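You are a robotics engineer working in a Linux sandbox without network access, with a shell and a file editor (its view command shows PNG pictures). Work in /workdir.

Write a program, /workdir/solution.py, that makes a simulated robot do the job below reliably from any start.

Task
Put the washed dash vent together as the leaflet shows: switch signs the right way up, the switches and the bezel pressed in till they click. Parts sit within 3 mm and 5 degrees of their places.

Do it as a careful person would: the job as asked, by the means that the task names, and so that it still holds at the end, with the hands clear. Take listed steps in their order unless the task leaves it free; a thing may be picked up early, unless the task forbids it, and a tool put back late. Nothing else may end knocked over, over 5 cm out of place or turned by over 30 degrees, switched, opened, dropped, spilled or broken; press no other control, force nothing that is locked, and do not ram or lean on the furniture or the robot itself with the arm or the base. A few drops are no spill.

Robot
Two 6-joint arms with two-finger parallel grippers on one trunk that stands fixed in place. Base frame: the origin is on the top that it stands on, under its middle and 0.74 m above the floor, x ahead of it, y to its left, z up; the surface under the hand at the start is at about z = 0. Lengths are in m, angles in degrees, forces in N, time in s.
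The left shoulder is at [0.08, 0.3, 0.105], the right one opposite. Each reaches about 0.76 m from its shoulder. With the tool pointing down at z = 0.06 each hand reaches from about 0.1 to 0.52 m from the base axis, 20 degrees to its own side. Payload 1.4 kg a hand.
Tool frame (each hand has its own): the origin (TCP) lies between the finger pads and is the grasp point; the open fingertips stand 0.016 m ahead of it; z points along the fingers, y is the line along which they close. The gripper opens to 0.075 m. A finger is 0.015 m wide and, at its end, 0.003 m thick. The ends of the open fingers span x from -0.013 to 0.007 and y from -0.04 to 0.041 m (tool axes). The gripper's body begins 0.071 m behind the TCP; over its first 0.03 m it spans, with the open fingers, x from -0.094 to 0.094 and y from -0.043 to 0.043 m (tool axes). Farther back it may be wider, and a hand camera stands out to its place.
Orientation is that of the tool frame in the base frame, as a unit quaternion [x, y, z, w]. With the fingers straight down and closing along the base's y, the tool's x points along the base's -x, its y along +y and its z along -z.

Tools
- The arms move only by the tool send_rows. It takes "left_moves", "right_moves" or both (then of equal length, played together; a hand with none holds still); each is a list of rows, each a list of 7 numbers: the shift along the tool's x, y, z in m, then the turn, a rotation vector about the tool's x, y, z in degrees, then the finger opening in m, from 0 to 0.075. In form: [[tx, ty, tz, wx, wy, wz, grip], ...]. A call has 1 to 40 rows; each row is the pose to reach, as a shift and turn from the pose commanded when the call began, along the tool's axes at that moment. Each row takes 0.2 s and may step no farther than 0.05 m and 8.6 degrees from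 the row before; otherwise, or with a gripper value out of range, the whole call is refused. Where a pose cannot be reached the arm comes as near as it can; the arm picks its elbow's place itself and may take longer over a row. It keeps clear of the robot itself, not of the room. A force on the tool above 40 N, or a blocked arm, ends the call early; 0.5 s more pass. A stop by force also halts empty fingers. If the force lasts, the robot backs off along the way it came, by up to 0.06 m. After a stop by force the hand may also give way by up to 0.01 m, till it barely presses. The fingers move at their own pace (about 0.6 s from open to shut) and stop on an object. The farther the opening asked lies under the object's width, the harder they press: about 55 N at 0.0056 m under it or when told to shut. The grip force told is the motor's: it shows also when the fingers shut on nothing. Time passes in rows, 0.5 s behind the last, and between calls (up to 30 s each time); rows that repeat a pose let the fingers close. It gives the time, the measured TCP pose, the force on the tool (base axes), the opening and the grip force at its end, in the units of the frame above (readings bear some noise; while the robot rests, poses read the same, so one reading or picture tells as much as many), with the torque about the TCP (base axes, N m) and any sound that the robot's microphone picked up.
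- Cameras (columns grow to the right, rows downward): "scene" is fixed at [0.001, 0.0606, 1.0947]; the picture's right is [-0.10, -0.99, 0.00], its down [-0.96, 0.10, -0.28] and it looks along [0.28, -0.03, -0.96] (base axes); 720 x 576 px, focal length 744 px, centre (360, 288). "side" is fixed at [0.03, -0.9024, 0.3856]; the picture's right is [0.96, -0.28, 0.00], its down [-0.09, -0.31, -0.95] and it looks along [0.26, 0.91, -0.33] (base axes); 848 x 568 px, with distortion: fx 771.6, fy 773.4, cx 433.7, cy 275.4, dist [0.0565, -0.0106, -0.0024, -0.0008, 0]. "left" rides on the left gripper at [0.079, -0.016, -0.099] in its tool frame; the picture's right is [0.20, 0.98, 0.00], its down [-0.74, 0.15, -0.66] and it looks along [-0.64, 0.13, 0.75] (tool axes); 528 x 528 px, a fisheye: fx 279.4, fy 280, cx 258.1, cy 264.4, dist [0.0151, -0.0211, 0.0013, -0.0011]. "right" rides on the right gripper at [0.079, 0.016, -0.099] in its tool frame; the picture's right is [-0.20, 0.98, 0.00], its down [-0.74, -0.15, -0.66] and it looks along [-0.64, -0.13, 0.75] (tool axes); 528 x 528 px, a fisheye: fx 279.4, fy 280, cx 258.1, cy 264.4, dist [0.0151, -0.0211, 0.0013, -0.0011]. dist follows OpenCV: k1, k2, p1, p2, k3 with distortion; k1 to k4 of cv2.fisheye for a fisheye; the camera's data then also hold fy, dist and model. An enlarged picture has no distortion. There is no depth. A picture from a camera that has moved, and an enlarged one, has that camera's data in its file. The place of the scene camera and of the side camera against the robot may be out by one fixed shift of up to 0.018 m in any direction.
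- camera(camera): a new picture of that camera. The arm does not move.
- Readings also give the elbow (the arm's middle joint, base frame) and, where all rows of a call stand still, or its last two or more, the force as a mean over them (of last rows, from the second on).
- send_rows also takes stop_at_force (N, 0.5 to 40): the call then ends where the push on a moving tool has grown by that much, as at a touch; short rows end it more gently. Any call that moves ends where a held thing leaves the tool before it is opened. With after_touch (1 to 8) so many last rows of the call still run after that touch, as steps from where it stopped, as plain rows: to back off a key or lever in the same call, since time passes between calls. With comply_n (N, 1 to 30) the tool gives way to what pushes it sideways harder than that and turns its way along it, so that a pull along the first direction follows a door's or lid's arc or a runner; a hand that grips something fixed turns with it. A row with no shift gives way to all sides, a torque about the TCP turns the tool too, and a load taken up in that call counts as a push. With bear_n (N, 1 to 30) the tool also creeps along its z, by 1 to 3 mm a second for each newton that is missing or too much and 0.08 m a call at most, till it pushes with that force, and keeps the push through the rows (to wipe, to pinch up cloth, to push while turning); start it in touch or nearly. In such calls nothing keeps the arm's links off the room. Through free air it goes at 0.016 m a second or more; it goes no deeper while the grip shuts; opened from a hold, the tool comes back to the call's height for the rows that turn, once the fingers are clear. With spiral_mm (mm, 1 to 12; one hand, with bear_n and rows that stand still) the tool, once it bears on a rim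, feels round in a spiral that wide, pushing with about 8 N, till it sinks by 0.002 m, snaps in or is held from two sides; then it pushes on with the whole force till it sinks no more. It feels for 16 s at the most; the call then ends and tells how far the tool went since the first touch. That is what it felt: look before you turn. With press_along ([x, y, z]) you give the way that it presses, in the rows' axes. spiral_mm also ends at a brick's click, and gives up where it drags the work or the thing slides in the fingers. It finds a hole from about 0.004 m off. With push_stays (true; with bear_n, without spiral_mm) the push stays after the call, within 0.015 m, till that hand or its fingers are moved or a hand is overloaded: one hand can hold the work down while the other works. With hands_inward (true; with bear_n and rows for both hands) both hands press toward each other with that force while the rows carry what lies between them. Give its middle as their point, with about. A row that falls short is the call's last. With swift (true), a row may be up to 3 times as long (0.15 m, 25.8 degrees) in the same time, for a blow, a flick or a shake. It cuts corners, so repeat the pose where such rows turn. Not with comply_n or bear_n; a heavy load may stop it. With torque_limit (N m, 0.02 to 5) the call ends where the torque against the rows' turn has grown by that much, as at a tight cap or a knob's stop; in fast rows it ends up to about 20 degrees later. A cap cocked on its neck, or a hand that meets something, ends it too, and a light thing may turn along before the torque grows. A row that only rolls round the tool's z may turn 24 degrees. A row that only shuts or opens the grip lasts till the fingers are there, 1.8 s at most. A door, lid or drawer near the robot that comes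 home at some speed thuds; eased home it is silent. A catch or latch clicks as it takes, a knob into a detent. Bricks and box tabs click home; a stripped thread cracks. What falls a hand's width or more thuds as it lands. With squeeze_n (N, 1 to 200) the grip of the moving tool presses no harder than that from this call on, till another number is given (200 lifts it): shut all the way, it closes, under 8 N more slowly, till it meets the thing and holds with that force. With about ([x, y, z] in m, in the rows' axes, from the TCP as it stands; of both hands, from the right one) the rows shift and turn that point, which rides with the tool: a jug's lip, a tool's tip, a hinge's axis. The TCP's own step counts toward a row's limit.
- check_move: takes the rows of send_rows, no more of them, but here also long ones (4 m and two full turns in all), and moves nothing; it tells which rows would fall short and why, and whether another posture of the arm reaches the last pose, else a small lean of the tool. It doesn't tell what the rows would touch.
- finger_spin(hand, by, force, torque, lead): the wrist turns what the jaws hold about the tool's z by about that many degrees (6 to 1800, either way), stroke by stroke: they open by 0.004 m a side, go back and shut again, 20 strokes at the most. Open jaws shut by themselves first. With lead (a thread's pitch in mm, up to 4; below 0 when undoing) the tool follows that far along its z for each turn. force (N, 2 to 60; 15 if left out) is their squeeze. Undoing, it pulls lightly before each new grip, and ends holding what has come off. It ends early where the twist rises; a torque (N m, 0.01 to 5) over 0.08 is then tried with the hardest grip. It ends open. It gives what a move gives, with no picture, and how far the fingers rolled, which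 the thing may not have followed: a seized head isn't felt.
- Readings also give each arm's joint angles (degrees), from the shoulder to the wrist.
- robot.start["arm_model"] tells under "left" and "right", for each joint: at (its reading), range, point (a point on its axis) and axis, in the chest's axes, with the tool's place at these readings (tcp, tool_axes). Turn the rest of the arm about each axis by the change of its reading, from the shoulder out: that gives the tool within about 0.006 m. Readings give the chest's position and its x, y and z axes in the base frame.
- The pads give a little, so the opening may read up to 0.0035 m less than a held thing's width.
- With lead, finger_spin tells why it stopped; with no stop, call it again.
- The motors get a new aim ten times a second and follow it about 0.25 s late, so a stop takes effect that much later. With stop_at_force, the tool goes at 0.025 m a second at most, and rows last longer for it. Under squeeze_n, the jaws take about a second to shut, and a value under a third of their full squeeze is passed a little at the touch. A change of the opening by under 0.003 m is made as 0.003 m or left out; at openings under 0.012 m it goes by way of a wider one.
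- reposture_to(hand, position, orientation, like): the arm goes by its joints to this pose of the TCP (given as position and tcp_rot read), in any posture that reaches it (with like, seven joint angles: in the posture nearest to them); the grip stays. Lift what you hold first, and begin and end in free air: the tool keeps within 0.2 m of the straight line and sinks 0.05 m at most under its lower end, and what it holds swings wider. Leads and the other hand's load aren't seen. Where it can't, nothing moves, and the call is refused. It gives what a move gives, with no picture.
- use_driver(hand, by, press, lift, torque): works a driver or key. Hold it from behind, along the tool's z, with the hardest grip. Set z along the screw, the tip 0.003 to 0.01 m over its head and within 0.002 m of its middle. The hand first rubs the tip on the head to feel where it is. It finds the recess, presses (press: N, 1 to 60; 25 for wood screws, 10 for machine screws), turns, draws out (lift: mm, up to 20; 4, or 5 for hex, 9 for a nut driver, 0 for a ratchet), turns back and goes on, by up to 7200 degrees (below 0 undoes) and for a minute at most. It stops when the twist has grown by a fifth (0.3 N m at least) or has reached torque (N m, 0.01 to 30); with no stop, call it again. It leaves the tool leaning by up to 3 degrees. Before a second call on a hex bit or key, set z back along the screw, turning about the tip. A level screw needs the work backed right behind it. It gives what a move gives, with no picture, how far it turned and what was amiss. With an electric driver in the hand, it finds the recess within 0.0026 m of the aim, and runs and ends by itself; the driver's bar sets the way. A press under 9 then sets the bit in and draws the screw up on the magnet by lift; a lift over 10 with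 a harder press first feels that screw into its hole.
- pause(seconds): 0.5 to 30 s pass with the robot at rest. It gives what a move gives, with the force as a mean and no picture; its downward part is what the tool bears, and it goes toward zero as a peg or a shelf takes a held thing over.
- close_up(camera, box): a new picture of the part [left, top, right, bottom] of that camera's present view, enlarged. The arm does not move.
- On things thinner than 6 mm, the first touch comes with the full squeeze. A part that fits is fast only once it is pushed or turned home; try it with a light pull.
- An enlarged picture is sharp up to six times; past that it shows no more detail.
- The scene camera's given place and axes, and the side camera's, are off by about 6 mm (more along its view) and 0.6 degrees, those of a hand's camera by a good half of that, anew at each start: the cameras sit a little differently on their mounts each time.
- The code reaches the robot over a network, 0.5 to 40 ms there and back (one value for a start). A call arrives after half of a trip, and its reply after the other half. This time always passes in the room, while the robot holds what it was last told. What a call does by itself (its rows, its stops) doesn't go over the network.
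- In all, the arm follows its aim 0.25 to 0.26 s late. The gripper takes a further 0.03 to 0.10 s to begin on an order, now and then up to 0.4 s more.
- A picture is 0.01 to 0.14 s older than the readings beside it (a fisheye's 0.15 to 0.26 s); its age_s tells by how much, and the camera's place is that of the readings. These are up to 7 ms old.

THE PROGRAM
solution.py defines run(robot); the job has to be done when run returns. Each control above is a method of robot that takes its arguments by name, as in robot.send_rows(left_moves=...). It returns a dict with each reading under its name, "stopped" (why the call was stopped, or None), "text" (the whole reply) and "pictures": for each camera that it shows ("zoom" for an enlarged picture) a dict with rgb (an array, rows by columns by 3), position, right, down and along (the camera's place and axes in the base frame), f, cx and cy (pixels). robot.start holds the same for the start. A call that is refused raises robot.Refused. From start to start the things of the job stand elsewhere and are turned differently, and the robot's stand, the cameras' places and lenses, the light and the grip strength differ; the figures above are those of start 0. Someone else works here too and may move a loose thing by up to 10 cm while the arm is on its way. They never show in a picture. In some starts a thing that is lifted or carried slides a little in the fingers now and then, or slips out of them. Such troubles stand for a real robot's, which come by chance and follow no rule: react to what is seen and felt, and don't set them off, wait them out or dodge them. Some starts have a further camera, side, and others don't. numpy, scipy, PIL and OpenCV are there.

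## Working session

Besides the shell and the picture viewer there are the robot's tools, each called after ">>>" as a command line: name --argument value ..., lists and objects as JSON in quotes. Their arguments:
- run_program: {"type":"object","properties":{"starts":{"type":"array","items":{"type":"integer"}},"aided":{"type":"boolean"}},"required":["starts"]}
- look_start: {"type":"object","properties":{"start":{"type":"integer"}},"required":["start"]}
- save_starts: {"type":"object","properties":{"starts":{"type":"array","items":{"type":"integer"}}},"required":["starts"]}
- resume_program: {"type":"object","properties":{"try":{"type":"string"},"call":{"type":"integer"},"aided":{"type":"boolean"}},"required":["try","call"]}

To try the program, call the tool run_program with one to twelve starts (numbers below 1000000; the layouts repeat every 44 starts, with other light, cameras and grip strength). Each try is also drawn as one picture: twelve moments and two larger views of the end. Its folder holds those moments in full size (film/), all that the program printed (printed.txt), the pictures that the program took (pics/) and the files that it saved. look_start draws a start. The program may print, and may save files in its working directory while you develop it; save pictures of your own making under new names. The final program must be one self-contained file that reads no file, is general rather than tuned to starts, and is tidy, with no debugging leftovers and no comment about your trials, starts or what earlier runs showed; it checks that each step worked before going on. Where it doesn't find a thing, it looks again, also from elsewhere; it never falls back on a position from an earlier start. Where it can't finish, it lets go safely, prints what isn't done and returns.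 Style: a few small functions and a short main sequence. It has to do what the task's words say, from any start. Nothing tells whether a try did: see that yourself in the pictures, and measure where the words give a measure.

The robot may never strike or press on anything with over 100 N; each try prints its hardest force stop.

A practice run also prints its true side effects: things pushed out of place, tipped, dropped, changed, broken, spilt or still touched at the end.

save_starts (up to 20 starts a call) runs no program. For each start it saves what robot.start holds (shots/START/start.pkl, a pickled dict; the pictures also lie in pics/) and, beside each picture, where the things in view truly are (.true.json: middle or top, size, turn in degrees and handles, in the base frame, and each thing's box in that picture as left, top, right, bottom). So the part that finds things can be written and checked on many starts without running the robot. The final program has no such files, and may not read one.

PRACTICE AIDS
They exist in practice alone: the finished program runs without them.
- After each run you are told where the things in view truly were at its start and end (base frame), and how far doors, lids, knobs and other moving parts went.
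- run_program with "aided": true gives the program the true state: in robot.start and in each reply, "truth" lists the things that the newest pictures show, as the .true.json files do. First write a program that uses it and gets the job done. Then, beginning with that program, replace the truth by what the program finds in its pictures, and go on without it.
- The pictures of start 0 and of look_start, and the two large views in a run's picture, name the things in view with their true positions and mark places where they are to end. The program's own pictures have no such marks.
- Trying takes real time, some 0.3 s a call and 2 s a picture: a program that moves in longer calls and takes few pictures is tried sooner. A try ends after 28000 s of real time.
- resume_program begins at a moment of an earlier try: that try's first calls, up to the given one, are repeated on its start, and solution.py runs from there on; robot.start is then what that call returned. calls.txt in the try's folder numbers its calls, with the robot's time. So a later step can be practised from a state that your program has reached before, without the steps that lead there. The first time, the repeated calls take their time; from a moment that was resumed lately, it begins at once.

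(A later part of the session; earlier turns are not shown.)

```bash
cd /workdir; cat src/d_vision.py src/e_kin.py src/f_arm.py
```

```text
# ---------------------------------------------------------------- pictures and edge fitting

ROUGH = 0.12    # how far a shape's edges may lie from the true ones


class Picture:
    """A picture with its lens. pose is the camera's, as the robot tells it."""

    def __init__(self, data):
        self.rgb = np.ascontiguousarray(data["rgb"][:, :, :3])
        self.pose = pose(np.array(data["position"]) * 1000, Rotation.from_matrix(
            np.array([data["right"], data["down"], data["along"]]).T).as_matrix())
        self.focal = np.array([data["f"], data.get("fy", data["f"])])
        self.centre = np.array([data["cx"], data["cy"]]) - 0.5
        self.size = np.array(self.rgb.shape[1::-1])
        self.fisheye = list(data["dist"]) if data.get("model") == "fisheye" else None
        self.tones = cv2.GaussianBlur(self.rgb.astype(np.float32) + 25, (0, 0), 0.7)
        self.blocked, self.maps = np.zeros(self.rgb.shape[:2], np.uint8), {}

    def project(self, points):
        """Pixels of points that are given in the camera's frame."""
        across, depth = points[..., :2], points[..., 2:]
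        if self.fisheye is None:
            return self.centre + self.focal * across / np.maximum(depth, 1.0)
        radius = norm(across, axis=-1, keepdims=True) + 1e-9
        angle = np.arctan2(radius, depth)
        bent = angle * (1 + sum(k * angle ** (2 * i + 2) for i, k in enumerate(self.fisheye)))
        return self.centre + self.focal * across * bent / radius

    def inside(self, pixels, margin=3):
        within = ((pixels > margin) & (pixels < self.size - 1 - margin)).all(axis=-1)
        if self.fisheye is not None:
            within &= norm(pixels - self.centre, axis=-1) < self.focal[0] * 1.05
        column, row = np.moveaxis(np.clip(pixels, 0, self.size - 1).astype(int), -1, 0)
        return within & (self.blocked[row, column] == 0)

    def block(self, corners, margin):
        """Marks the pixels that a convex body hides; its corners are in the camera's frame, the margin in mm."""
        parts = np.linspace(0, 1, 6)[:, None, None, None]
        points = (corners[:, None] * parts + corners[None] * (1 - parts)).reshape(-1, 3)
        outline = cv2.convexHull(np.clip(self.project(points), -5000, 5000).round().astype(np.int32))
        cv2.fillConvexPoly(self.blocked, outline, 1)
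        cv2.polylines(self.blocked, [outline], True, 1, int(2 * margin * self.focal[0] / norm(corners.mean(axis=0))) + 3)

    def sample(self, pixels, image=None):
        pixels = pixels.astype(np.float32)
        return cv2.remap(self.tones if image is None else image, pixels[..., 0], pixels[..., 1],
                         cv2.INTER_LINEAR, borderMode=cv2.BORDER_REPLICATE)

    def edges_of(self, shape, frame, others=(), most=500):
        """Those edge points of a shape that show, with their pixels and the normals there.

        frame is the shape's pose in the camera's frame; others are (shape, frame) that may hide it.
        """
        seen = shape.showing(inv(frame)[:3, 3])
        points = place(frame, shape.points[seen])
        pixels = self.project(points)
        along = self.project(points + shape.along[seen] @ frame[:3, :3].T * 0.1) - pixels
        keep = self.inside(pixels) & (points[:, 2] > 10) & (norm(along, axis=1) > 0.02 * self.focal[0] / norm(points, axis=1))
        for other, other_frame in others:
            back = inv(other_frame)
            keep[keep] = ~other.hides(place(back, points[keep]), back[:3, 3])
        keep = np.flatnonzero(keep)
        keep = keep[np.linspace(0, len(keep) - 1, min(most, len(keep))).astype(int)]
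        return seen[keep], pixels[keep], unit(along[keep])[:, ::-1] * (1, -1)

    def crossings(self, pixels, normals, reach):
        """Offsets and strengths (0 to 1) of the picture's edges along each normal."""
        steps = np.arange(-reach - 2, reach + 3)
        line = pixels[:, None] + steps[None, :, None] * normals[:, None]
        beside = (normals[:, ::-1] * (1, -1))[:, None] * 1.2
        tones = self.sample(line) + self.sample(line + beside) + self.sample(line - beside)
        slope = norm(tones[:, 2:] - tones[:, :-2], axis=2) / 2
        before, here, after = slope[:, :-2], slope[:, 1:-1], slope[:, 2:]
        peak = (here > before) & (here >= after)
        offsets = steps[2:-2] + 0.5 * (before - after) / np.where(peak, before - 2 * here + after, -1)
        contrast = here / norm(tones[:, 2:-2], axis=2)
        return offsets, np.where(peak, contrast ** 2 / (contrast ** 2 + 0.015 ** 2), 0)


def enlarged(robot, camera, wide, points):
    """A new picture of that part of a camera's view which holds these points of its frame."""
    pixels = np.clip(wide.project(points), 0, wide.size)
    share = np.clip(((pixels.max(axis=0) - pixels.min(axis=0)) / wide.size).max(), 1 / 6, 0.62 if wide.fisheye else 1)
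    size = share * wide.size
    corner = np.clip((pixels.max(axis=0) + pixels.min(axis=0) - size) / 2, 0, wide.size - size)
    return Picture(robot.close_up(camera=camera, box=[int(v) for v in (*corner, *(corner + size))])["pictures"]["zoom"])


class Fit:
    """A shape's pose in the camera's frame and how sure it is.

    support is the share of its edges that were found; least is that share in the worst direction.
    """

    def __init__(self, frame, support=0.0, least=0.0, count=0, knowledge=np.zeros((6, 6))):
        self.frame, self.support, self.least, self.count, self.knowledge = frame, support, least, count, knowledge
        self.score = (support + least) / 2 * min(1, count / 50)


def best(finds):
    return max(finds, key=lambda find: find.score)


def level_doubt(back, *sizes):
    """A guess's doubt with these sizes along the axes of the work frame, which the camera sees at back."""
    return lambda guess: told_in(pose(axes=(inv(back) @ guess)[:3, :3]), spread(*sizes))


def fit_edges(picture, shape, guess, doubt, others=(), reaches=(8, 4, 2), start=None):
    """Moves a shape from its guessed pose until its edges lie on those of the picture.

    doubt is the covariance of the guess, as shifts and turns in the shape's axes, or a function that gives it.
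    """
    prior, frame = inv(doubt(guess) if callable(doubt) else doubt), guess if start is None else start
    for reach in reaches:
        seen, pixels, normals = picture.edges_of(shape, frame, others)
        if len(seen) < 12:
            return Fit(frame)
        offsets, strengths = picture.crossings(pixels, normals, reach + 1)
        nudged = picture.project(place(frame @ twist(0.01 * np.eye(6)), shape.points[seen]))
        moved = ((nudged - pixels) * normals).sum(axis=2).T / 0.01
        off, step = gap(guess, frame), np.zeros(6)
        rough = ROUGH * picture.focal[0] / norm(place(frame, shape.points[seen]), axis=1).mean()
        for width in np.hypot(np.geomspace(reach * 0.6, max(reach * 0.2, 0.6), 6), rough):
            errors = offsets - (moved @ step)[:, None]
            votes = strengths * np.exp(-0.5 * (errors / width) ** 2)
            chosen = np.arange(len(votes)), votes.argmax(axis=1)
            weights = votes[chosen] / (width ** 2 * max(1.0, len(seen) / 25))
            knowledge = moved.T @ (moved * weights[:, None])
            step += np.linalg.solve(knowledge + prior, moved.T @ (weights * errors[chosen]) - prior @ (off + step))
        frame = frame @ twist(step)
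    found = (strengths * np.exp(-0.5 * errors ** 2 / (1 + rough ** 2))).max(axis=1)
    shares = np.linalg.eigvals(np.linalg.solve(normals.T @ normals + np.eye(2), normals.T @ (normals * found[:, None])))
    return Fit(frame, found.mean(), shares.real.min(), len(seen), knowledge)


def edge_maps(picture, scale):
    """For eight directions, how strong an edge of the shrunk picture is at or beside each pixel."""
    if scale not in picture.maps:
        small = cv2.resize(np.log(picture.tones), None, fx=1 / scale, fy=1 / scale, interpolation=cv2.INTER_AREA)
        across, down = (cv2.Sobel(small, cv2.CV_32F, *order) / 8 for order in ((1, 0), (0, 1)))
        whole = (across ** 2 + down ** 2).mean(axis=2) + 1e-9
        maps = []
        for angle in np.arange(8) * np.pi / 8:
            part = ((across * np.cos(angle) + down * np.sin(angle)) ** 2).mean(axis=2)
            strength = (part / whole) ** 3 * part / (part + 0.02 ** 2)
            maps.append(cv2.GaussianBlur(strength, (0, 0), 0.8) - 0.5 * cv2.GaussianBlur(strength, (0, 0), 4))
        picture.maps[scale] = np.array(maps, np.float32)
    return picture.maps[scale]


def slide_over(picture, shape, guess, reach, others, scale):
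    """Slides a shape's edges over the picture by up to reach pixels; gives the best (score, pose) pairs."""
    seen, pixels, normals = picture.edges_of(shape, guess, others, most=160)
    if len(seen) < 12:
        return []
    span = int(np.ceil(reach / scale))
    maps = np.pad(edge_maps(picture, scale), ((0, 0), (span + 1, span + 1), (span + 1, span + 1)))
    directions = np.round(np.arctan2(normals[:, 1], normals[:, 0]) / np.pi * 8).astype(int) % 8
    scores = sum(maps[direction, row + 1:row + 2 * span + 2, column + 1:column + 2 * span + 2] for direction, (column, row)
                 in zip(directions, np.round((pixels + 0.5) / scale - 0.5).astype(int))) / len(seen)
    rows, columns = np.nonzero(scores == cv2.dilate(scores, np.ones((5, 5))))
    middle, found = place(guess, shape.points[seen].mean(axis=0)), []
    slope = np.array([picture.project(middle + step) - picture.project(middle) for step in np.eye(3)[:2]]).T
    for peak in np.argsort(-scores[rows, columns])[:3]:
        moved = np.linalg.solve(slope, (np.array([columns[peak], rows[peak]]) - span) * scale)
        found.append((scores[rows[peak], columns[peak]], shift(*moved) @ guess))
    return found


def search_edges(picture, shape, guesses, reach, doubt, others=(), scale=3, tries=4, possible=None):
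    """The best fit of a shape near any of the guessed poses, which may be off by reach pixels."""
    found = [(score, frame, guess) for guess in guesses
             for score, frame in slide_over(picture, shape, guess, reach, others, scale)]
    found.sort(key=lambda item: -item[0])
    fits = [fit_edges(picture, shape, guess, doubt, others, (3 * scale, 2 * scale, 3, 2), frame) for _, frame, guess in found[:tries]]
    return best([*filter(possible, fits), Fit(guesses[0])])


def search_widely(picture, shape, guess, doubt, others):
    """The best fit of a shape among many poses that are drawn with this covariance, round the best one so far."""
    fit, chance = Fit(guess), np.random.default_rng(0)
    for share in (2, 0.5, 1):
        guesses = fit.frame @ twist(chance.multivariate_normal(np.zeros(6), share * doubt, 120))
        fit = best([fit, search_edges(picture, shape, guesses, 24, spread(30, 30, 20, 6, 6, 6), others, 2, 12)])
        if fit.support > 0.78:
            break
    return fit

# ---------------------------------------------------------------- kinematics

class Chain:
    """An arm: a swing about the upright, three joints that bend it in a plane, and a wrist of two.

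    Its methods take one posture or many. Points and axes are kept as they lie with all joints at zero.
    """

    def __init__(self, model, chest):
        self.used = [i for i, (low, high) in enumerate(model["range"]) if high > low]
        at, self.limits, points, axes = (np.array(model[key], float)[self.used] for key in ("at", "range", "point", "axis"))
        self.points, self.axes = place(chest, points * 1000), unit(axes @ chest[:3, :3].T)
        links = self.links(-at)
        self.tool = links[5] @ chest @ pose(np.array(model["tcp"]) * 1000, rotation(
            Rotation.from_matrix(np.array(model["tool_axes"]).T).as_rotvec(degrees=True)))
        self.points, self.axes = self.hinges(links)
        self.points[4], self.axes = self.points[5], self.axes.round()
        self.points[:, 1] = self.points[0, 1]

    def links(self, joints):
        """How each link has moved from where it is with all joints at zero."""
        turned = rotation(joints[..., None] * self.axes)
        links = pose(self.points - (turned @ self.points[..., None])[..., 0], turned)
        for i in range(1, 6):
            links[..., i, :, :] = links[..., i - 1, :, :] @ links[..., i, :, :]
        return links

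    def hinges(self, links):
        """A point on each joint's axis, and that axis."""
        points, axes = ((links[..., :3, :3] @ vectors[..., None])[..., 0] for vectors in (self.points, self.axes))
        return points + links[..., :3, 3], axes

    def forward(self, joints):
        return self.links(joints)[..., 5, :, :] @ self.tool

    def solve(self, goals):
        """The joint angles for poses of the tool; where one is too far, the elbow is beyond its end."""
        last = goals @ inv(self.tool)
        wrist = last[..., :3, :3] @ self.points[5] + last[..., :3, 3] - self.points[0]
        swing = np.degrees(np.arctan2(wrist[..., 1], wrist[..., 0]))
        rest, side = rotation(swing[..., None] * (0, 0, -1)) @ last[..., :3, :3], self.axes[4, 0]
        pitch = np.arctan2(side * rest[..., 0, 1], side * rest[..., 2, 1])
        shoulder, upper, fore, hand = np.diff(self.points[:5] @ (1j, 0, 1))
        reach = wrist[..., 2] + 1j * norm(wrist[..., :2], axis=-1) - shoulder - hand * np.exp(1j * pitch)
        cosine = (abs(reach) ** 2 - abs(upper) ** 2 - abs(fore) ** 2) / (2 * abs(upper * fore))
        elbow = np.where(cosine < 0.99, np.arccos(np.clip(cosine, -1, 1)) - np.angle(fore / upper), -1)
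        lean = np.angle(reach / (upper + fore * np.exp(1j * elbow)))
        joints = np.degrees([np.radians(swing) * self.axes[0, 2], lean, elbow, pitch - lean - elbow,
                             np.arccos(np.clip(rest[..., 1, 1], -1, 1)),
                             np.arctan2(side * rest[..., 1, 0], -side * rest[..., 1, 2])])
        return (np.moveaxis(joints, 0, -1) + 180) % 360 - 180

    def room(self, joints):
        """How far the joints are from their ends."""
        return np.minimum(joints - self.limits[:, 0], self.limits[:, 1] - joints).min(axis=-1)

    def loads(self, joints):
        """The torque of the arm's own weight on each joint, in N m."""
        links = self.links(joints)
        points, axes = self.hinges(links)
        hand = (links[..., 5, :, :] @ self.tool @ (0, 0, -110, 1))[..., :3]
        centres = np.stack([points[..., 1:3, :].mean(axis=-2), points[..., 2:4, :].mean(axis=-2), points[..., 4, :], hand], axis=-2)
        levers = np.cross(centres[..., None, :, :] - points[..., None, :], axes[..., None, :])[..., 2]
        return (levers * (np.array([1, 2, 3, 5]) >= np.arange(6)[:, None])) @ (1.5, 1.0, 0.5, 0.9) * 0.00981

# ---------------------------------------------------------------- an arm

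BAND = np.array([0.33, 0.65, 0.68, 0.45, 0.33, 0.42])       # how far friction lets each joint rest from its aim
SHAKE = np.array([0.6, 1.0, -1.1, 0.8, 0.5, 0.8])           # a swing that frees each joint
PLAY = np.array([0.35, 0.1, 0.1, 0.1, 0.2, 0.2])            # the share of that lag that the link adds to its motor's
LOCAL = np.array([0.15, 0.12, 0.15, 0.2, 0.2, 0.25])        # joint errors that hold only near one posture
FIRST_DOUBT = spread(15, 15, 4, 0.6, 0.6, 1, 2, 2, 2, 0.4, 0.4, 0.4, 1, 1, 1, 2, 2, 2.5, 0.01, 0.1, 0.15, 0.3, 0.3, 0.01, *LOCAL)
BALLS = np.array([55, 45, 45, 60, 40, 40, 45, 40, 45, 45, 75, 35, 25, 35])


class Setback(Exception):
    """A step did not come out as it should."""


class Arm:
    """One arm. It learns how its true poses in the work frame differ from its readings.

    errors holds the base's and the tool's offsets, the joints' offsets, their give under weight, and local errors.
    """

    def __init__(self, robot, side):
        start = robot.start
        self.robot, self.side, self.sign = robot, side, 1 if side == "left" else -1
        self.load, self.hold, self.play = None, None, 0.0     # the part in hand, its grip, and how far that may be off
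        self.mounted, self.clicked, self.shunned = 0.0, False, []
        self.chain = Chain(start["arm_model"][side],
                           pose(np.array(start["chest position"]) * 1000, np.array(start["chest axes"]).T))
        self.read(start)
        self.aim, self.grip, self.base = self.joints.copy(), 75.0, np.eye(4)
        self.wide = Picture(start["pictures"][side])
        self.mount = inv(self.chain.forward(self.joints)) @ self.wide.pose
        self.mount[:3, 3] = 79, np.copysign(16.3, self.mount[1, 3]), -99.8
        self.errors = np.r_[np.zeros(18), 0, 0.05, 0.1, 0.8, 0.6, 0, np.zeros(6)]
        self.doubt = FIRST_DOUBT.copy()

    def read(self, reply):
        joints = np.array(reply[self.side + "_joint angles"])[self.chain.used]
        told = pose(np.array(reply[self.side + "_position"]) * 1000,
                    Rotation.from_quat(reply[self.side + "_tcp_rot"]).as_matrix())
        tool = self.chain.forward(joints)
        slopes = gap(tool, self.chain.forward(joints + 0.01 * np.eye(6))) / 0.01
        self.joints = joints + np.linalg.solve(slopes @ slopes.T + 1.5 * np.eye(6), slopes @ gap(tool, told))
        self.opening, self.reply = reply[self.side + "_opening"] * 1000, reply
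        self.clicked |= any(sound in str(reply.get("heard")) for sound in ("snap", "click"))
        self.force = np.array(reply.get(self.side + "_mean force", reply[self.side + "_ft_force"]))

    def bend(self, joints, errors):
        return errors[..., 12:18] + errors[..., 18:24] * self.chain.loads(joints) + errors[..., 24:]

    def tool_at(self, joints, errors=None):
        errors = self.errors if errors is None else errors
        chain = self.chain.forward(joints + self.bend(joints, errors))
        return twist(errors[..., :6]) @ self.base @ chain @ twist(errors[..., 6:12])

    def tool(self, errors=None):
        return self.tool_at(self.joints - PLAY * np.clip(self.aim - self.joints, -2 * BAND, 2 * BAND), errors)

    def eye(self):
        return self.tool() @ self.mount

    def solve(self, goals):
        """The joint readings at which the tool truly has these poses."""
        joints = self.chain.solve(inv(self.stand()) @ goals @ inv(twist(self.errors[6:12])))
        return joints - self.bend(joints - self.bend(joints, self.errors), self.errors)

    def stand(self):
        """The base's pose in the work frame."""
        return twist(self.errors[:6]) @ self.base

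    def balls(self, joints):
        """Centres of balls that cover the arm and its hand, of the sizes in BALLS."""
        shoulder, elbow, bend, wrist = np.moveaxis(self.chain.hinges(self.chain.links(joints))[0][..., 1:5, :], -2, 0)
        motor = (self.chain.links(joints)[..., 3, :, :] @ np.r_[self.chain.points[4] - (45, 0, 0), 1])[..., :3]
        bones = np.stack([*np.linspace(shoulder, elbow, 4), *np.linspace(elbow, bend, 4)[1:], wrist, motor], axis=-2)
        hand = place(self.tool_at(joints), [(-45, 0, -125), (-40, 0, -65), (-10, 0, -10), (40, 0, -120), (90, 0, -110)])
        return np.concatenate([place(self.stand(), bones), hand], axis=-2)

    def eye_slopes(self):
        """How the work frame, as the camera sees it, moves with each of the errors."""
        nudged = self.tool(self.errors + 0.01 * np.eye(len(self.errors))) @ self.mount
        return gap(inv(self.eye()), inv(nudged)).T / 0.01

    def doubt_at(self, frame):
        """The covariance of where the camera should see a pose of the work frame."""
        slopes = carry(frame) @ self.eye_slopes()
        return slopes @ self.doubt @ slopes.T

    def learn(self, fit):
        """Takes in a fit of the fixtures."""
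        slopes = self.eye_slopes()
        self.doubt = inv(inv(self.doubt) + slopes.T @ fit.knowledge @ slopes)
        self.errors = self.errors + self.doubt @ slopes.T @ fit.knowledge @ gap(inv(self.eye()), fit.frame)

    def look(self, points=None, masked=True):
        """A picture of the hand's camera: the whole view, or enlarged round these points of the work frame."""
        if points is None:
            picture = Picture(self.robot.camera(camera=self.side)["pictures"][self.side])
        else:
            picture = enlarged(self.robot, self.side, self.wide, place(inv(self.eye()), points))
        for corners in fingers(self.opening) + [palm(self.opening)] if masked else ():
            picture.block(place(inv(self.mount), corners), 0.8)
        return picture

    def find_mount(self):
        """Finds where the camera sits on the hand, from where it sees the fingers."""
        outline = Shape(*map(Block, fingers(self.opening)))
        outline.sharp[:] = False
        outline.one[outline.points[:, 2] < -49] = outline.two[outline.points[:, 2] < -49] = 0
        picture = self.look(place(self.tool(), box(10, self.opening + 30, (-40, 25))), masked=False)
        guesses = [shift(z=nearer) @ inv(self.mount) for nearer in range(-16, 17, 4)]
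        fit = search_edges(picture, outline, guesses, 70, told_in(inv(self.mount), spread(8, 8, 8, 0.3, 0.3, 0.3)), scale=2, tries=8)
        note("mount", self.side, "%.2f" % fit.support, inv(fit.frame)[:3, 3])
        if fit.support > max(self.mounted, 0.55):
            self.mount, self.mounted = inv(fit.frame), fit.support

    def rows(self, path):
        steps = gap(self.chain.forward(self.aim), self.chain.forward(np.array(path))) / (1000, 1000, 1000, 1, 1, 1)
        return [[*step, self.grip / 1000] for step in steps.tolist()]

    def meets_body(self, postures):
        """Whether the robot would stop short of one of these postures to keep clear of itself."""
        path = [*np.linspace(self.aim, postures[0], 11)[1:], *postures[1:]]
        rows, _, why = self.robot.check_move(**{self.side + "_moves": self.rows(path)})["text"].partition("(")
        return bool(why) and int(rows.split()[-1]) >= 10 and "another posture" not in why and "other arm" not in why

    def send(self, path, **options):
        """Runs the aim through these joint angles and tells why it stopped, if it did."""
        before = self.joints
        for first in range(0, len(path), 40):
            piece = path[first:first + 40]
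            self.read(self.robot.send_rows(**{self.side + "_moves": self.rows(piece)}, **options))
            self.aim = np.array(piece[-1])
            if self.reply["stopped"] or "out of reach" in self.reply["text"]:
                note("   short", self.reply["stopped"], self.joints, self.aim)
                self.aim = self.joints.copy()
                break
        kept = np.exp(-0.01 - norm(self.joints - before) / 60)
        scale = np.r_[np.ones(24), np.full(6, kept)]
        self.errors, self.doubt = self.errors * scale, self.doubt * np.outer(scale, scale)
        self.doubt[24:, 24:] += np.diag(LOCAL ** 2 * (1 - kept ** 2))
        return self.reply["stopped"]

    def spaced(self, stops, longest=42.0):
        """Joint angles that lead through the stops, in steps of the tool of up to that many mm."""
        path = []
        for start, stop in zip(stops, stops[1:]):
            tools = self.chain.forward(np.linspace(start, stop, 7))
            steps = 6 * gap(tools[:-1], tools[1:])
            count = int(np.maximum(norm(steps[:, :3], axis=1), 5.6 * norm(steps[:, 3:], axis=1)).max() / longest) + 1
            path += list(np.linspace(start, stop, count + 1)[1:])

    def travel(self, stops, longest=42.0):
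        path = self.spaced([self.aim, *stops, stops[-1], stops[-1]], longest)
        for piece in np.array_split(path, len(path) // 41 + 1):
            stopped = self.send(piece)
            self.aim = np.clip(self.aim, self.joints - 1.5 * BAND, self.joints + 1.5 * BAND)
            if stopped or np.abs(piece[-1] - self.joints).max() > 5:
                raise Setback(f"the {self.side} arm fell short ({stopped})")

    def set_grip(self, opening, **options):
        self.grip = float(np.clip(opening, 0, 75))
        self.send([self.aim], **options)

    def glide(self, goal, step=6.0, band=BAND):
        """Goes straight to a pose, with each joint's aim ahead by what its friction takes."""
        way = gap(self.tool(), goal)
        count = int(max(norm(way[:3]), 2 * norm(way[3:])) / step) + 1
        path = self.solve(self.tool() @ twist(np.outer(np.arange(1, count + 1) / count, way)))
        if self.chain.room(path).min() < 0.3:
            raise Setback(f"the {self.side} arm is at the end of its reach")
        path += band * np.clip((path - self.joints) / 0.25, -1, 1)
        if stopped := self.send(self.spaced([self.aim, *path, path[-1]])):
            raise Setback(f"the {self.side} arm was stopped ({stopped})")

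    def reach(self, goal, step=6.0):
        """Glides to a pose, and again where it has come to rest off it, then with the lag that each joint has shown."""
        band = BAND
        for _ in range(3):
            self.glide(goal, step, band)
            note("    reach", gap(goal, self.tool()), "lag", (self.aim - self.joints) / BAND, "short", (self.solve(goal) - self.joints) / BAND)
            if norm(gap(goal, self.tool())[:3]) < 2:
                break
            band = np.clip((self.aim - self.joints) * np.sign(self.solve(goal) - self.joints), BAND, 2.2 * BAND)

    def settle(self, goal):
        """Comes to rest at a near pose with a dying swing, which friction can't hold short of it."""
        swing = self.solve(goal) + np.outer(np.r_[np.linspace(1.3, 0.3, 12) * (-1) ** np.arange(12), 0], SHAKE)
        for _ in range(2):
            self.send(self.spaced([self.aim, *swing]))
            self.aim = self.joints.copy()
            if np.abs(gap(goal, self.tool())).max() < 1.5:
                break
```

```bash
cd /workdir; cat src/g_ground.py src/h_plan.py src/i_survey.py
```

```text
# ---------------------------------------------------------------- keeping clear

MARGIN = 14     # a hand on its way stays this far from everything
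LOOSE = 32      # no loose part stands higher than this
PARKED = np.array([-140, 10, 80, 80, 90, 0.0])


class Ground:
    """The height of what stands on the table, in cells of 1 mm."""

    LOW, SIZE = np.array([-450, -900]), np.array([1000, 1800])

    def __init__(self, items):
        self.heights, self.widened = np.zeros(self.SIZE[::-1], np.int16), {}
        solids = [(solid, frame, place(frame, solid.corners)) for shape, frame in items for solid in shape.solids]
        for solid, frame, corners in sorted(solids, key=lambda item: item[2][:, 2].max()):
            rings = [self.cell(place(frame, ring)) for ring in solid.rings] or [cv2.convexHull(self.cell(corners))]
            cv2.fillPoly(self.heights, rings, int(round(corners[:, 2].max())))

    def cell(self, points):
        return np.clip(np.round(points[..., :2] - self.LOW), 0, self.SIZE - 1).astype(np.int32)

    def clearance(self, points, beside):
        """How far each set of points is above all that is within that many mm beside it."""
        if beside not in self.widened:
            disc = cv2.getStructuringElement(cv2.MORPH_ELLIPSE if beside < 15 else cv2.MORPH_RECT, (2 * beside + 1,) * 2)
            self.widened[beside] = cv2.dilate(self.heights, disc)
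        column, row = np.moveaxis(self.cell(points), -1, 0)
        return (points[..., 2] - self.widened[beside][row, column]).min(axis=-1)


def arm_clear(arm, ground, joints):
    """How far the forearm and the wrist keep off the ground."""
    return ground.clearance(arm.balls(joints)[..., 4:9, :], 50) - 50


def apart(balls, other_balls):
    """How far two arms are from each other."""
    return (norm(balls[..., :, None, :] - other_balls[..., None, :, :], axis=-1) - BALLS - BALLS[:, None]).min(axis=(-1, -2))


def bulk(arm):
    """Points of the hand and of what it holds, in the tool's frame."""
    carried = [place(inv(arm.hold["pose"]), arm.load.shape.points[::4])] if arm.load else []
    return np.vstack(hand_points(round(max(arm.opening, arm.grip))) + carried)


def route(arm, other, ground, goal):
    """The shortest free way to a posture, by way of raised postures at either end."""
    points, other_balls = bulk(arm), other.balls(other.joints)

    def margins(joints):
        hand = place(arm.tool_at(joints), points)
        return np.array([arm.chain.room(joints), ground.clearance(hand, MARGIN) - MARGIN, ground.clearance(hand, 2) - MARGIN,
                         hand[..., 2].min(axis=-1) - LOOSE - MARGIN, arm_clear(arm, ground, joints),
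                         apart(arm.balls(joints), other_balls)]).T

    def free(start, end):
        along = margins(np.linspace(start, end, int(np.abs(end - start).max() / 1.5) + 2))
        return (along > np.minimum(along[[0, -1]].min(axis=0), 0) - 1.5).all()

    def raised(joints):
        lifted = arm.solve(pose([(0, 0, z) for z in (25, 50, 90, 140)]) @ arm.tool_at(joints))
        leaned = joints + np.outer((6, 12, 20, 30), (0, -1, 0, 0, 0, 0))
        folded = np.array([(joints[0] - swing, -15, 85, pitch, 90, joints[5]) for swing in (0, 30) for pitch in (40, 70)])
        near, folded = (stops[margins(stops).min(axis=1) > 0] for stops in (np.vstack([lifted, leaned]), folded))
        stops = [[stop] for stop in (*near, *folded) if free(joints, stop)]
        return [[]] + stops + [way + [stop] for way in stops[:3] for stop in folded if free(way[0], stop)]

    if free(arm.joints, goal):
        return [goal]
    ways = [([arm.joints] + first, last[::-1] + [goal]) for first, last in itertools.product(raised(arm.joints), raised(goal))]
    for first, last in sorted(ways, key=lambda way: norm(np.diff(way[0] + way[1], axis=0), axis=1).sum()):
        if free(first[-1], last[0]):
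            return [stop for stop in first[1:] + last for _ in range(2)][:-1]
    raise Setback(f"the {arm.side} arm finds no free way")

# ---------------------------------------------------------------- choosing grips

SLACK = 6       # how far each finger stands off a part before it closes
SET_DOWN, HAND_OVER = 4.0, 4.0      # what those detours cost
SQUARE = [(0, 0)]       # how a hand may lean and turn off its grip
SKEWED = list(itertools.product((0, 12, -12, 22, -22), (0, 20, -20)))


def strain(arm, joints):
    """What a posture costs: more near the joints' ends, stretched, folded, across the trunk, or where it has failed."""
    room, swing, elbow = arm.chain.room(joints), joints[..., 0], joints[..., 2]
    excess = np.maximum([2 - room / 9, 2 - elbow / 25, (elbow - 130) / 10, (swing - 65) / 10], 0)
    shunned = sum(3 * np.exp(-(norm(joints - posture, axis=-1) / 30) ** 2) for posture in arm.shunned)
    return np.where(room > 3, (excess ** 2).sum(axis=0) + shunned, np.inf)


def levelled(tools, lean, yaw):
    """The tools, turned about their pinch so that the fingers are side by side but for a skew; and their former tilts."""
    tilts = np.degrees(np.arcsin(np.clip(tools[:, 2, 1], -1, 1)))
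    pinches = tools[:, :3, 3] + PINCH * tools[:, :3, 2]
    axes = rotation((0, 0, yaw)) @ rotation(unit(np.cross((0, 0, 1), tools[:, :3, 1])) * (tilts[:, None] + lean)) @ tools[:, :3, :3]
    return pose(pinches - PINCH * axes[:, :, 2], axes), tilts


def stances(arm, ground, shape, frames, grips, lean=0, yaw=0, ask=False):
    """For parts at these poses, each with its grip: the cost, the tool's pose, and how high above it the way is free.

    With ask, the robot is asked about those postures that come near its body.
    """
    tools, tilts = levelled(frames @ grips["pose"], lean, yaw)
    costs = strain(arm, arm.solve(tools)) + ((tilts + lean) / 12) ** 2 + 2.5 * (1 + tools[:, 2, 2]) + grips["price"]
    costs += np.where(grips["floor"] & bool(lean or yaw), np.inf, (abs(lean) + abs(yaw)) / np.where(grips["width"] > 15, 4, 8))
    lifts = np.zeros(len(tools))
    for width in np.unique(grips["width"]):
        rows = np.flatnonzero(np.isfinite(costs) & (grips["width"] == width))
        for some in np.array_split(rows, len(rows) // 500 + 1):
            tips, body = (place(tools[some], points) for points in hand_points(round(width + 2 * SLACK)))
            rise, part = np.maximum(-ground.clearance(tips, 2), 0), place(frames[some], shape.corners)
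            tools[some, 2, 3] += rise
            costs[some] += np.where((rise < 4.5) & (ground.clearance(body, 4) + rise > 4), rise / 4, np.inf)
            costs[some] += 1.5 * (ground.clearance(tips, 5) + rise < -3)
            costs[some] += 4 * (ground.clearance(body, 8) + rise < 8) + (ground.clearance(body, MARGIN) < MARGIN)
            lowest = np.minimum(tips[..., 2].min(axis=1), part[..., 2].min(axis=1))
            lifts[some] = MARGIN + 4 - np.min([*(ground.clearance(points, MARGIN + 3) for points in (tips, body, part)),
                                               tips[..., 2].min(axis=1) - part[..., 2].max(axis=1), lowest - LOOSE], axis=0)
    lifts = np.minimum(lifts, 125)
    rows = np.flatnonzero(np.isfinite(costs))
    if len(rows):
        joints, above = arm.solve(tools[rows]), arm.solve(pose(np.outer(lifts[rows], (0, 0, 1))) @ tools[rows])
        costs[rows] += np.where(arm_clear(arm, ground, joints) > 0, strain(arm, above) + lifts[rows] / 60, np.inf)
        for row, *postures in zip(rows, above, joints) if ask else ():
            if costs[row] < 60 and (postures[1][0] > 55 or postures[1][2] > 125) and arm.meets_body(postures):
                costs[row] = np.inf
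    return costs, tools, lifts


def efforts(arms, ground, shape, frames, grips, skews=SQUARE):
    """What it costs to take up or put down a part: by arm, pose of the part, and grip."""
    axes = frames[:, None, 2, :3, None] * grips["pose"][None, :, :3, :3]
    stations, ways = np.nonzero((axes[..., 2].sum(axis=-1) < -0.5) & (abs(axes[..., 1].sum(axis=-1)) < 0.5))
    costs = np.full((2, len(frames), len(grips)), np.inf)
    for number, arm in enumerate(arms if len(ways) else ()):
        costs[number, stations, ways] = np.min([stances(arm, ground, shape, frames[stations], grips[ways], *skew, skews is SKEWED)[0]
                                                for skew in skews], axis=0)
    return costs


def free_spots(arms, ground, size):
    """A few places where the table is bare, within good reach of both arms or of one."""
    grid = np.array([(x, y, 0.0) for x in range(-200, 200, 15) for y in range(-540, 541, 15)])
    grid = grid[(ground.clearance(grid[:, None], size) >= 0) & (place(inv(arms[0].base), grid)[:, 0] > 90)]
    off = [abs(norm(grid - place(arm.stand(), arm.chain.points[0] * (1, 1, 0)), axis=1) - 300) for arm in arms]
    spots = []
    for costs in (np.maximum(*off), np.maximum(*off), *(one + 0.1 * two for one, two in (off, off[::-1]))):
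        spots += [spot for spot in grid[np.argsort(costs)] if all(norm(spot - other) > 70 for other in spots)][:1]
    return spots


def table_poses(arms, ground, kind, rests):
    """Poses in which a part can be put down, lying in one of these ways."""
    return np.array([shift(*spot) @ turn(z=yaw) @ rest for spot in free_spots(arms, ground, int(kind.radius) + 18)
                     for yaw in range(0, 360, 20) for rest in rests]).reshape(-1, 4, 4)


@functools.cache
def swept_hand(width):
    """The solids that a hand sweeps as it comes up to a part and closes on it."""
    wide = width + 2 * SLACK
    swept = [np.vstack(pair) for pair in zip(fingers(width), fingers(wide))] + hand_body(wide)
    return [Block(np.vstack([corners, corners - (0, 0, 60)])) for corners in swept]


def hands_fit(one, two):
    """Whether two hands can hold a part at once by these grips."""
    for first, second in ((one, two), (two, one)):
        tips, body = (place(inv(first["pose"]) @ second["pose"], points) for points in hand_points(round(second["width"] + 2 * SLACK)))
        for number, block in enumerate(swept_hand(first["width"])):
            if block.depth(tips).max() > (-4 if number < 4 else -10) or block.depth(body).max() > -10:
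                return False
    return True


def air_efforts(arms, ground, grips):
    """Poses of a part in the air between the arms, and what they cost by arm, pose and grip."""
    middle = place(arms[0].stand(), (290, 0, 190))
    frames = pose(middle, Rotation.random(400, random_state=1).as_matrix())
    costs = np.full((2, len(frames), len(grips)), np.inf)
    for number, arm in enumerate(arms):
        tools = frames[:, None] @ grips["pose"]
        rows = (tools[..., 1, 2] * arm.sign < -0.25) & (tools[..., 2, 2] < 0.2) & (tools[..., 0, 2] > -0.3)
        joints = arm.solve(tools[rows])
        clear = (arm_clear(arm, ground, joints) > 0) & (ground.clearance(place(tools[rows], np.vstack(hand_body(40))), 50) > 30)
        behind = strain(arm, arm.solve(tools[rows] @ shift(z=-90)))
        costs[number][rows] = np.where(clear, strain(arm, joints) + behind + np.maximum(tools[rows][:, 2, 2] + 0.5, 0), np.inf)
    return frames, costs + grips["price"]


class Step:
    """Which arm is to hold a part by which grip, and what comes next: "seat", "table" or "hand" at a pose."""

    def __init__(self, arm, grip, action, frame, next_grip=None):
        self.arm, self.grip, self.action, self.frame, self.next_grip = arm, grip, action, frame, next_grip


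def plan(arms, ground, part, grips, starts, goals):
    """The first step of the cheapest way to one of the goal poses; starts is the cost of each arm's first grip."""
    direct = efforts(arms, ground, part.shape, goals, grips) + np.where(grips["seats"], 0, np.inf)
    ahead = direct.min(axis=1)
    if (starts + ahead).min() < starts.min() + ahead.min() + SET_DOWN:
        side, way = np.unravel_index((starts + ahead).argmin(), starts.shape)
        return Step(arms[side], grips[way], "seat", goals[direct[side, :, way].argmin()])
    spots = table_poses(arms, ground, part.kind, part.kind.steady)
    table, (places, air) = efforts(arms, ground, part.shape, spots, grips), air_efforts(arms, ground, grips)
    meet = np.array([(air[0, :, way, None] + air[1]).min(axis=0) for way in range(len(grips))])
    meet[np.isfinite(meet) & ~fitting_pairs(part.kind, grips, np.isfinite(meet))] = np.inf
    for _ in range(4):
        by_table = table + (table + ahead[:, None]).min(axis=(0, 2))[:, None] + SET_DOWN
        by_hand = np.array([meet + ahead[1], meet.T + ahead[0]]) + HAND_OVER
        options = np.array([direct.min(axis=1), by_table.min(axis=1, initial=np.inf), by_hand.min(axis=2)])
        ahead = options.min(axis=0)
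    action, side, way = np.unravel_index((options + starts).argmin(), options.shape)
    note("plan", part.kind.name, "cost %.1f" % (options + starts).min(), "first %.1f" % starts[side, way])
    if np.isinf(options[action, side, way] + starts[side, way]):
        raise Setback(f"no grip gets the {part.kind.name} to its place")
    if action == 0:
        return Step(arms[side], grips[way], "seat", goals[direct[side, :, way].argmin()])
    if action == 1:
        return Step(arms[side], grips[way], "table", spots[by_table[side, :, way].argmin()])
    taken = by_hand[side, way].argmin()
    return Step(arms[side], grips[way], "hand", places[(air[side, :, way] + air[1 - side, :, taken]).argmin()], grips[taken])


def fitting_pairs(kind, grips, wanted):
    """For the wanted pairs of grips, whether two hands can use them at once."""
    fits = np.zeros(wanted.shape, bool)
    for one, two in zip(*np.nonzero(np.triu(wanted | wanted.T))):
        if (one, two) not in kind.fitting or two >= len(kind.grips):
            kind.fitting[one, two] = hands_fit(grips[one], grips[two])
        fits[one, two] = fits[two, one] = kind.fitting[one, two]
    return fits

# ---------------------------------------------------------------- finding the parts

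MAP = np.stack(np.meshgrid(np.arange(-340, 480, 2.0), np.arange(-630, 630, 2.0), 12, indexing="ij"), axis=-1)[:, :, 0]
ON_TOP = (abs(MAP[..., :2]) < (50, 147)).all(axis=-1)
MAP[ON_TOP, 2] = TOP + 6
TINTS = np.array([[1 / 3, 1, 0], [1 / 3, -1, 1], [1 / 3, 0, -1]], np.float32)
GREYS = np.array([(0, 0, 0), (-1, 0, 0)])
LIKELY, CERTAIN = 0.3, 0.65    # scores of a part's fit


def map_cell(points):
    return np.round((points - MAP[0, 0])[..., :2] / 2).astype(np.int32)


class SceneCamera:
    """The fixed camera. It finds its own pose in the work frame from the housing and the racks."""

    def __init__(self, robot):
        self.robot = robot
        self.take(Picture(robot.start["pictures"]["scene"]))

    def take(self, picture):
        guesses = [inv(picture.pose) @ shift(x, y) for x in (220, 300) for y in range(-200, 201, 80)]
        self.wide, self.fit = picture, search_edges(picture, FIXTURES, guesses, 0.065 * picture.focal[0],
                                                    spread(100, 100, 15, 1, 1, 3), scale=2, tries=6)

    def eye(self):
        return inv(self.fit.frame)

    def look(self, points=None):
        if points is not None:
            return enlarged(self.robot, "scene", self.wide, place(self.fit.frame, points))
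        self.take(Picture(self.robot.camera(camera="scene")["pictures"]["scene"]))
        return self.wide

    def base(self):
        """The pose of the robot's base in the work frame."""
        return upright(self.eye() @ inv(self.wide.pose))

    def leaflet(self):
        """The pose of the leaflet's stand in the work frame."""
        guesses = [self.fit.frame @ shift(260, y, 2) @ turn(z=yaw) @ LEANING for y in (-30, 90) for yaw in range(-16, 17, 4)]
        return upright(self.eye() @ search_edges(self.wide, LEAFLET, guesses, 60, spread(50, 80, 50, 10, 5, 10), scale=2, tries=6).frame)


class Overview:
    """A camera's whole view as a map of the table, in tints against the table's own."""

    def __init__(self, camera):
        picture = camera.look()
        self.camera, self.zooms, self.back = camera, [], inv(camera.eye())
        self.open, self.level = None, None
        points = place(self.back, MAP)
        tints = np.log(picture.sample(picture.project(points))) @ TINTS
        self.shown = picture.inside(picture.project(points)) & (points[..., 2] > 50)
        near = tints[self.shown & (norm(MAP[..., :2] / (1, 2), axis=-1) < 300)]
        self.table = np.median(near[near[:, 0] >= np.median(near[:, 0])], axis=0)
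        self.tints = tints - self.table
        levels = np.clip(self.tints * 50 + 150, 0, 255).astype(np.uint8)
        self.odd = np.minimum(norm(levels - cv2.medianBlur(levels, 13).astype(np.float32), axis=-1) / 8, 1) ** 2

    def keep_to(self, region, bodies):
        """Narrows the search to what shows of a level region of the map among these convex bodies."""
        self.open, self.level = (self.shown & region).astype(np.uint8), MAP[region][0, 2]
        self.hide(bodies)

    def hide(self, bodies):
        eye = inv(self.back)[:3, 3]
        for corners in bodies:
            shadow = eye + (corners - eye) * (eye[2] - self.level) / np.maximum(eye[2] - corners[:, 2:], 10)
            cv2.fillConvexPoly(self.open, cv2.convexHull(map_cell(shadow)[:, ::-1].copy()), 0)

    def spots(self, kind):
        """The places of a kind's tint, the likeliest first."""
        likely = kind.matches(self.tints) * self.open * (self.odd if kind.matches(GREYS).any() else 1)
        likely = cv2.GaussianBlur(likely.astype(np.float32), (0, 0), norm(np.ptp(kind.shape.solids[0].corners, axis=0)[:2]) / 7)
        peaks = np.argwhere((likely == cv2.dilate(likely, np.ones((21, 21)))) & (likely > 0.02))
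        return [MAP[tuple(peak)] * (1, 1, 0) for peak in sorted(peaks, key=lambda peak: -likely[tuple(peak)])]

    def zoom(self, points):
        """An enlarged picture that shows these points."""
        for picture in self.zooms:
            if picture.inside(picture.project(place(self.back, points))).all():
                return picture
        self.zooms.append(self.camera.look(points))
        return self.zooms[-1]

    def examine(self, kind, guesses, reach, others, bare=0.5):
        """The part that fits best within reach mm of the guesses, scored by its edges and by whether that share of it shows its tint."""
        points = place(guesses, kind.shape.corners).reshape(-1, 3)
        picture = self.zoom(around(points, (8, 8, 0)))
        doubt = level_doubt(self.back, reach, reach, 1.2, 6, 6, 8)
        reach *= picture.focal[0] / norm(place(self.back, points.mean(axis=0)))
        fit = search_edges(picture, kind.shape, self.back @ guesses, reach, doubt,
                           [(shape, self.back @ frame) for shape, frame in others], tries=6)
        corners = kind.shape.solids[0].corners
        skin = picture.project(place(fit.frame, 0.75 * corners + 0.25 * corners.mean(axis=0)))
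        tinted = kind.matches(np.log(picture.sample(skin[None])) @ TINTS - self.table).mean()
        part = Part(kind, inv(self.back) @ fit.frame)
        part.score = fit.score * min(1, tinted / bare) * min(1, fit.count / len(kind.shape.points) / 0.15)
        note("   examine", kind.name, part.frame[:3, 3], "support %.2f %.2f tint %.2f count %.2f" % (fit.support, fit.least, tinted, fit.count / len(kind.shape.points)))
        return part

    def find(self, kind, count, known, trust):
        """Up to that many more parts of a kind: in the racks, and then wherever its tint shows.

        trust lowers the score of a find that is in doubt.
        """
        others, found = [(FIXTURES, np.eye(4))] + [(part.shape, part.frame) for part in known], []
        for home in kind.homes:
            if self.open[tuple(map_cell(home[:3, 3]))]:
                part = self.examine(kind, home @ EITHER_WAY, 1, others, 0.2)
                part.frame = min(home @ EITHER_WAY, key=lambda frame: norm(gap(frame, part.frame)))
                part.score, part.sighted = 2 * part.score, True
                found = distinct(found + [trust(part)], known)
        for spot in self.spots(kind)[:count + 6]:
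            if sum(part.score > CERTAIN for part in found) < count:
                part = self.examine(kind, lying_at(kind, spot), kind.leeway, others)
                found = distinct(found + [trust(part)], known)
        for part in found[:count]:
            self.hide([place(part.frame, solid.corners) for solid in part.shape.solids if kind is not FRONT])
        return found[:count]


def lying_at(kind, spot):
    """The poses in which a part may lie at a place."""
    height = max([plate.top for plate in HOUSING.solids + RACKS.solids if plate.under(spot[None])], default=0)
    return (shift(*spot[:2], height) @ kind.yaws[:, None] @ kind.rests).reshape(-1, 4, 4)


def distinct(found, known):
    """The likely parts, best first, without those that lie in a better or a known one."""
    kept = []
    for part in sorted(found, key=lambda part: -part.score):
        if part.score > LIKELY and not any(other.holds(part.middle()) for other in known + kept):
            kept.append(part)
    return kept
```

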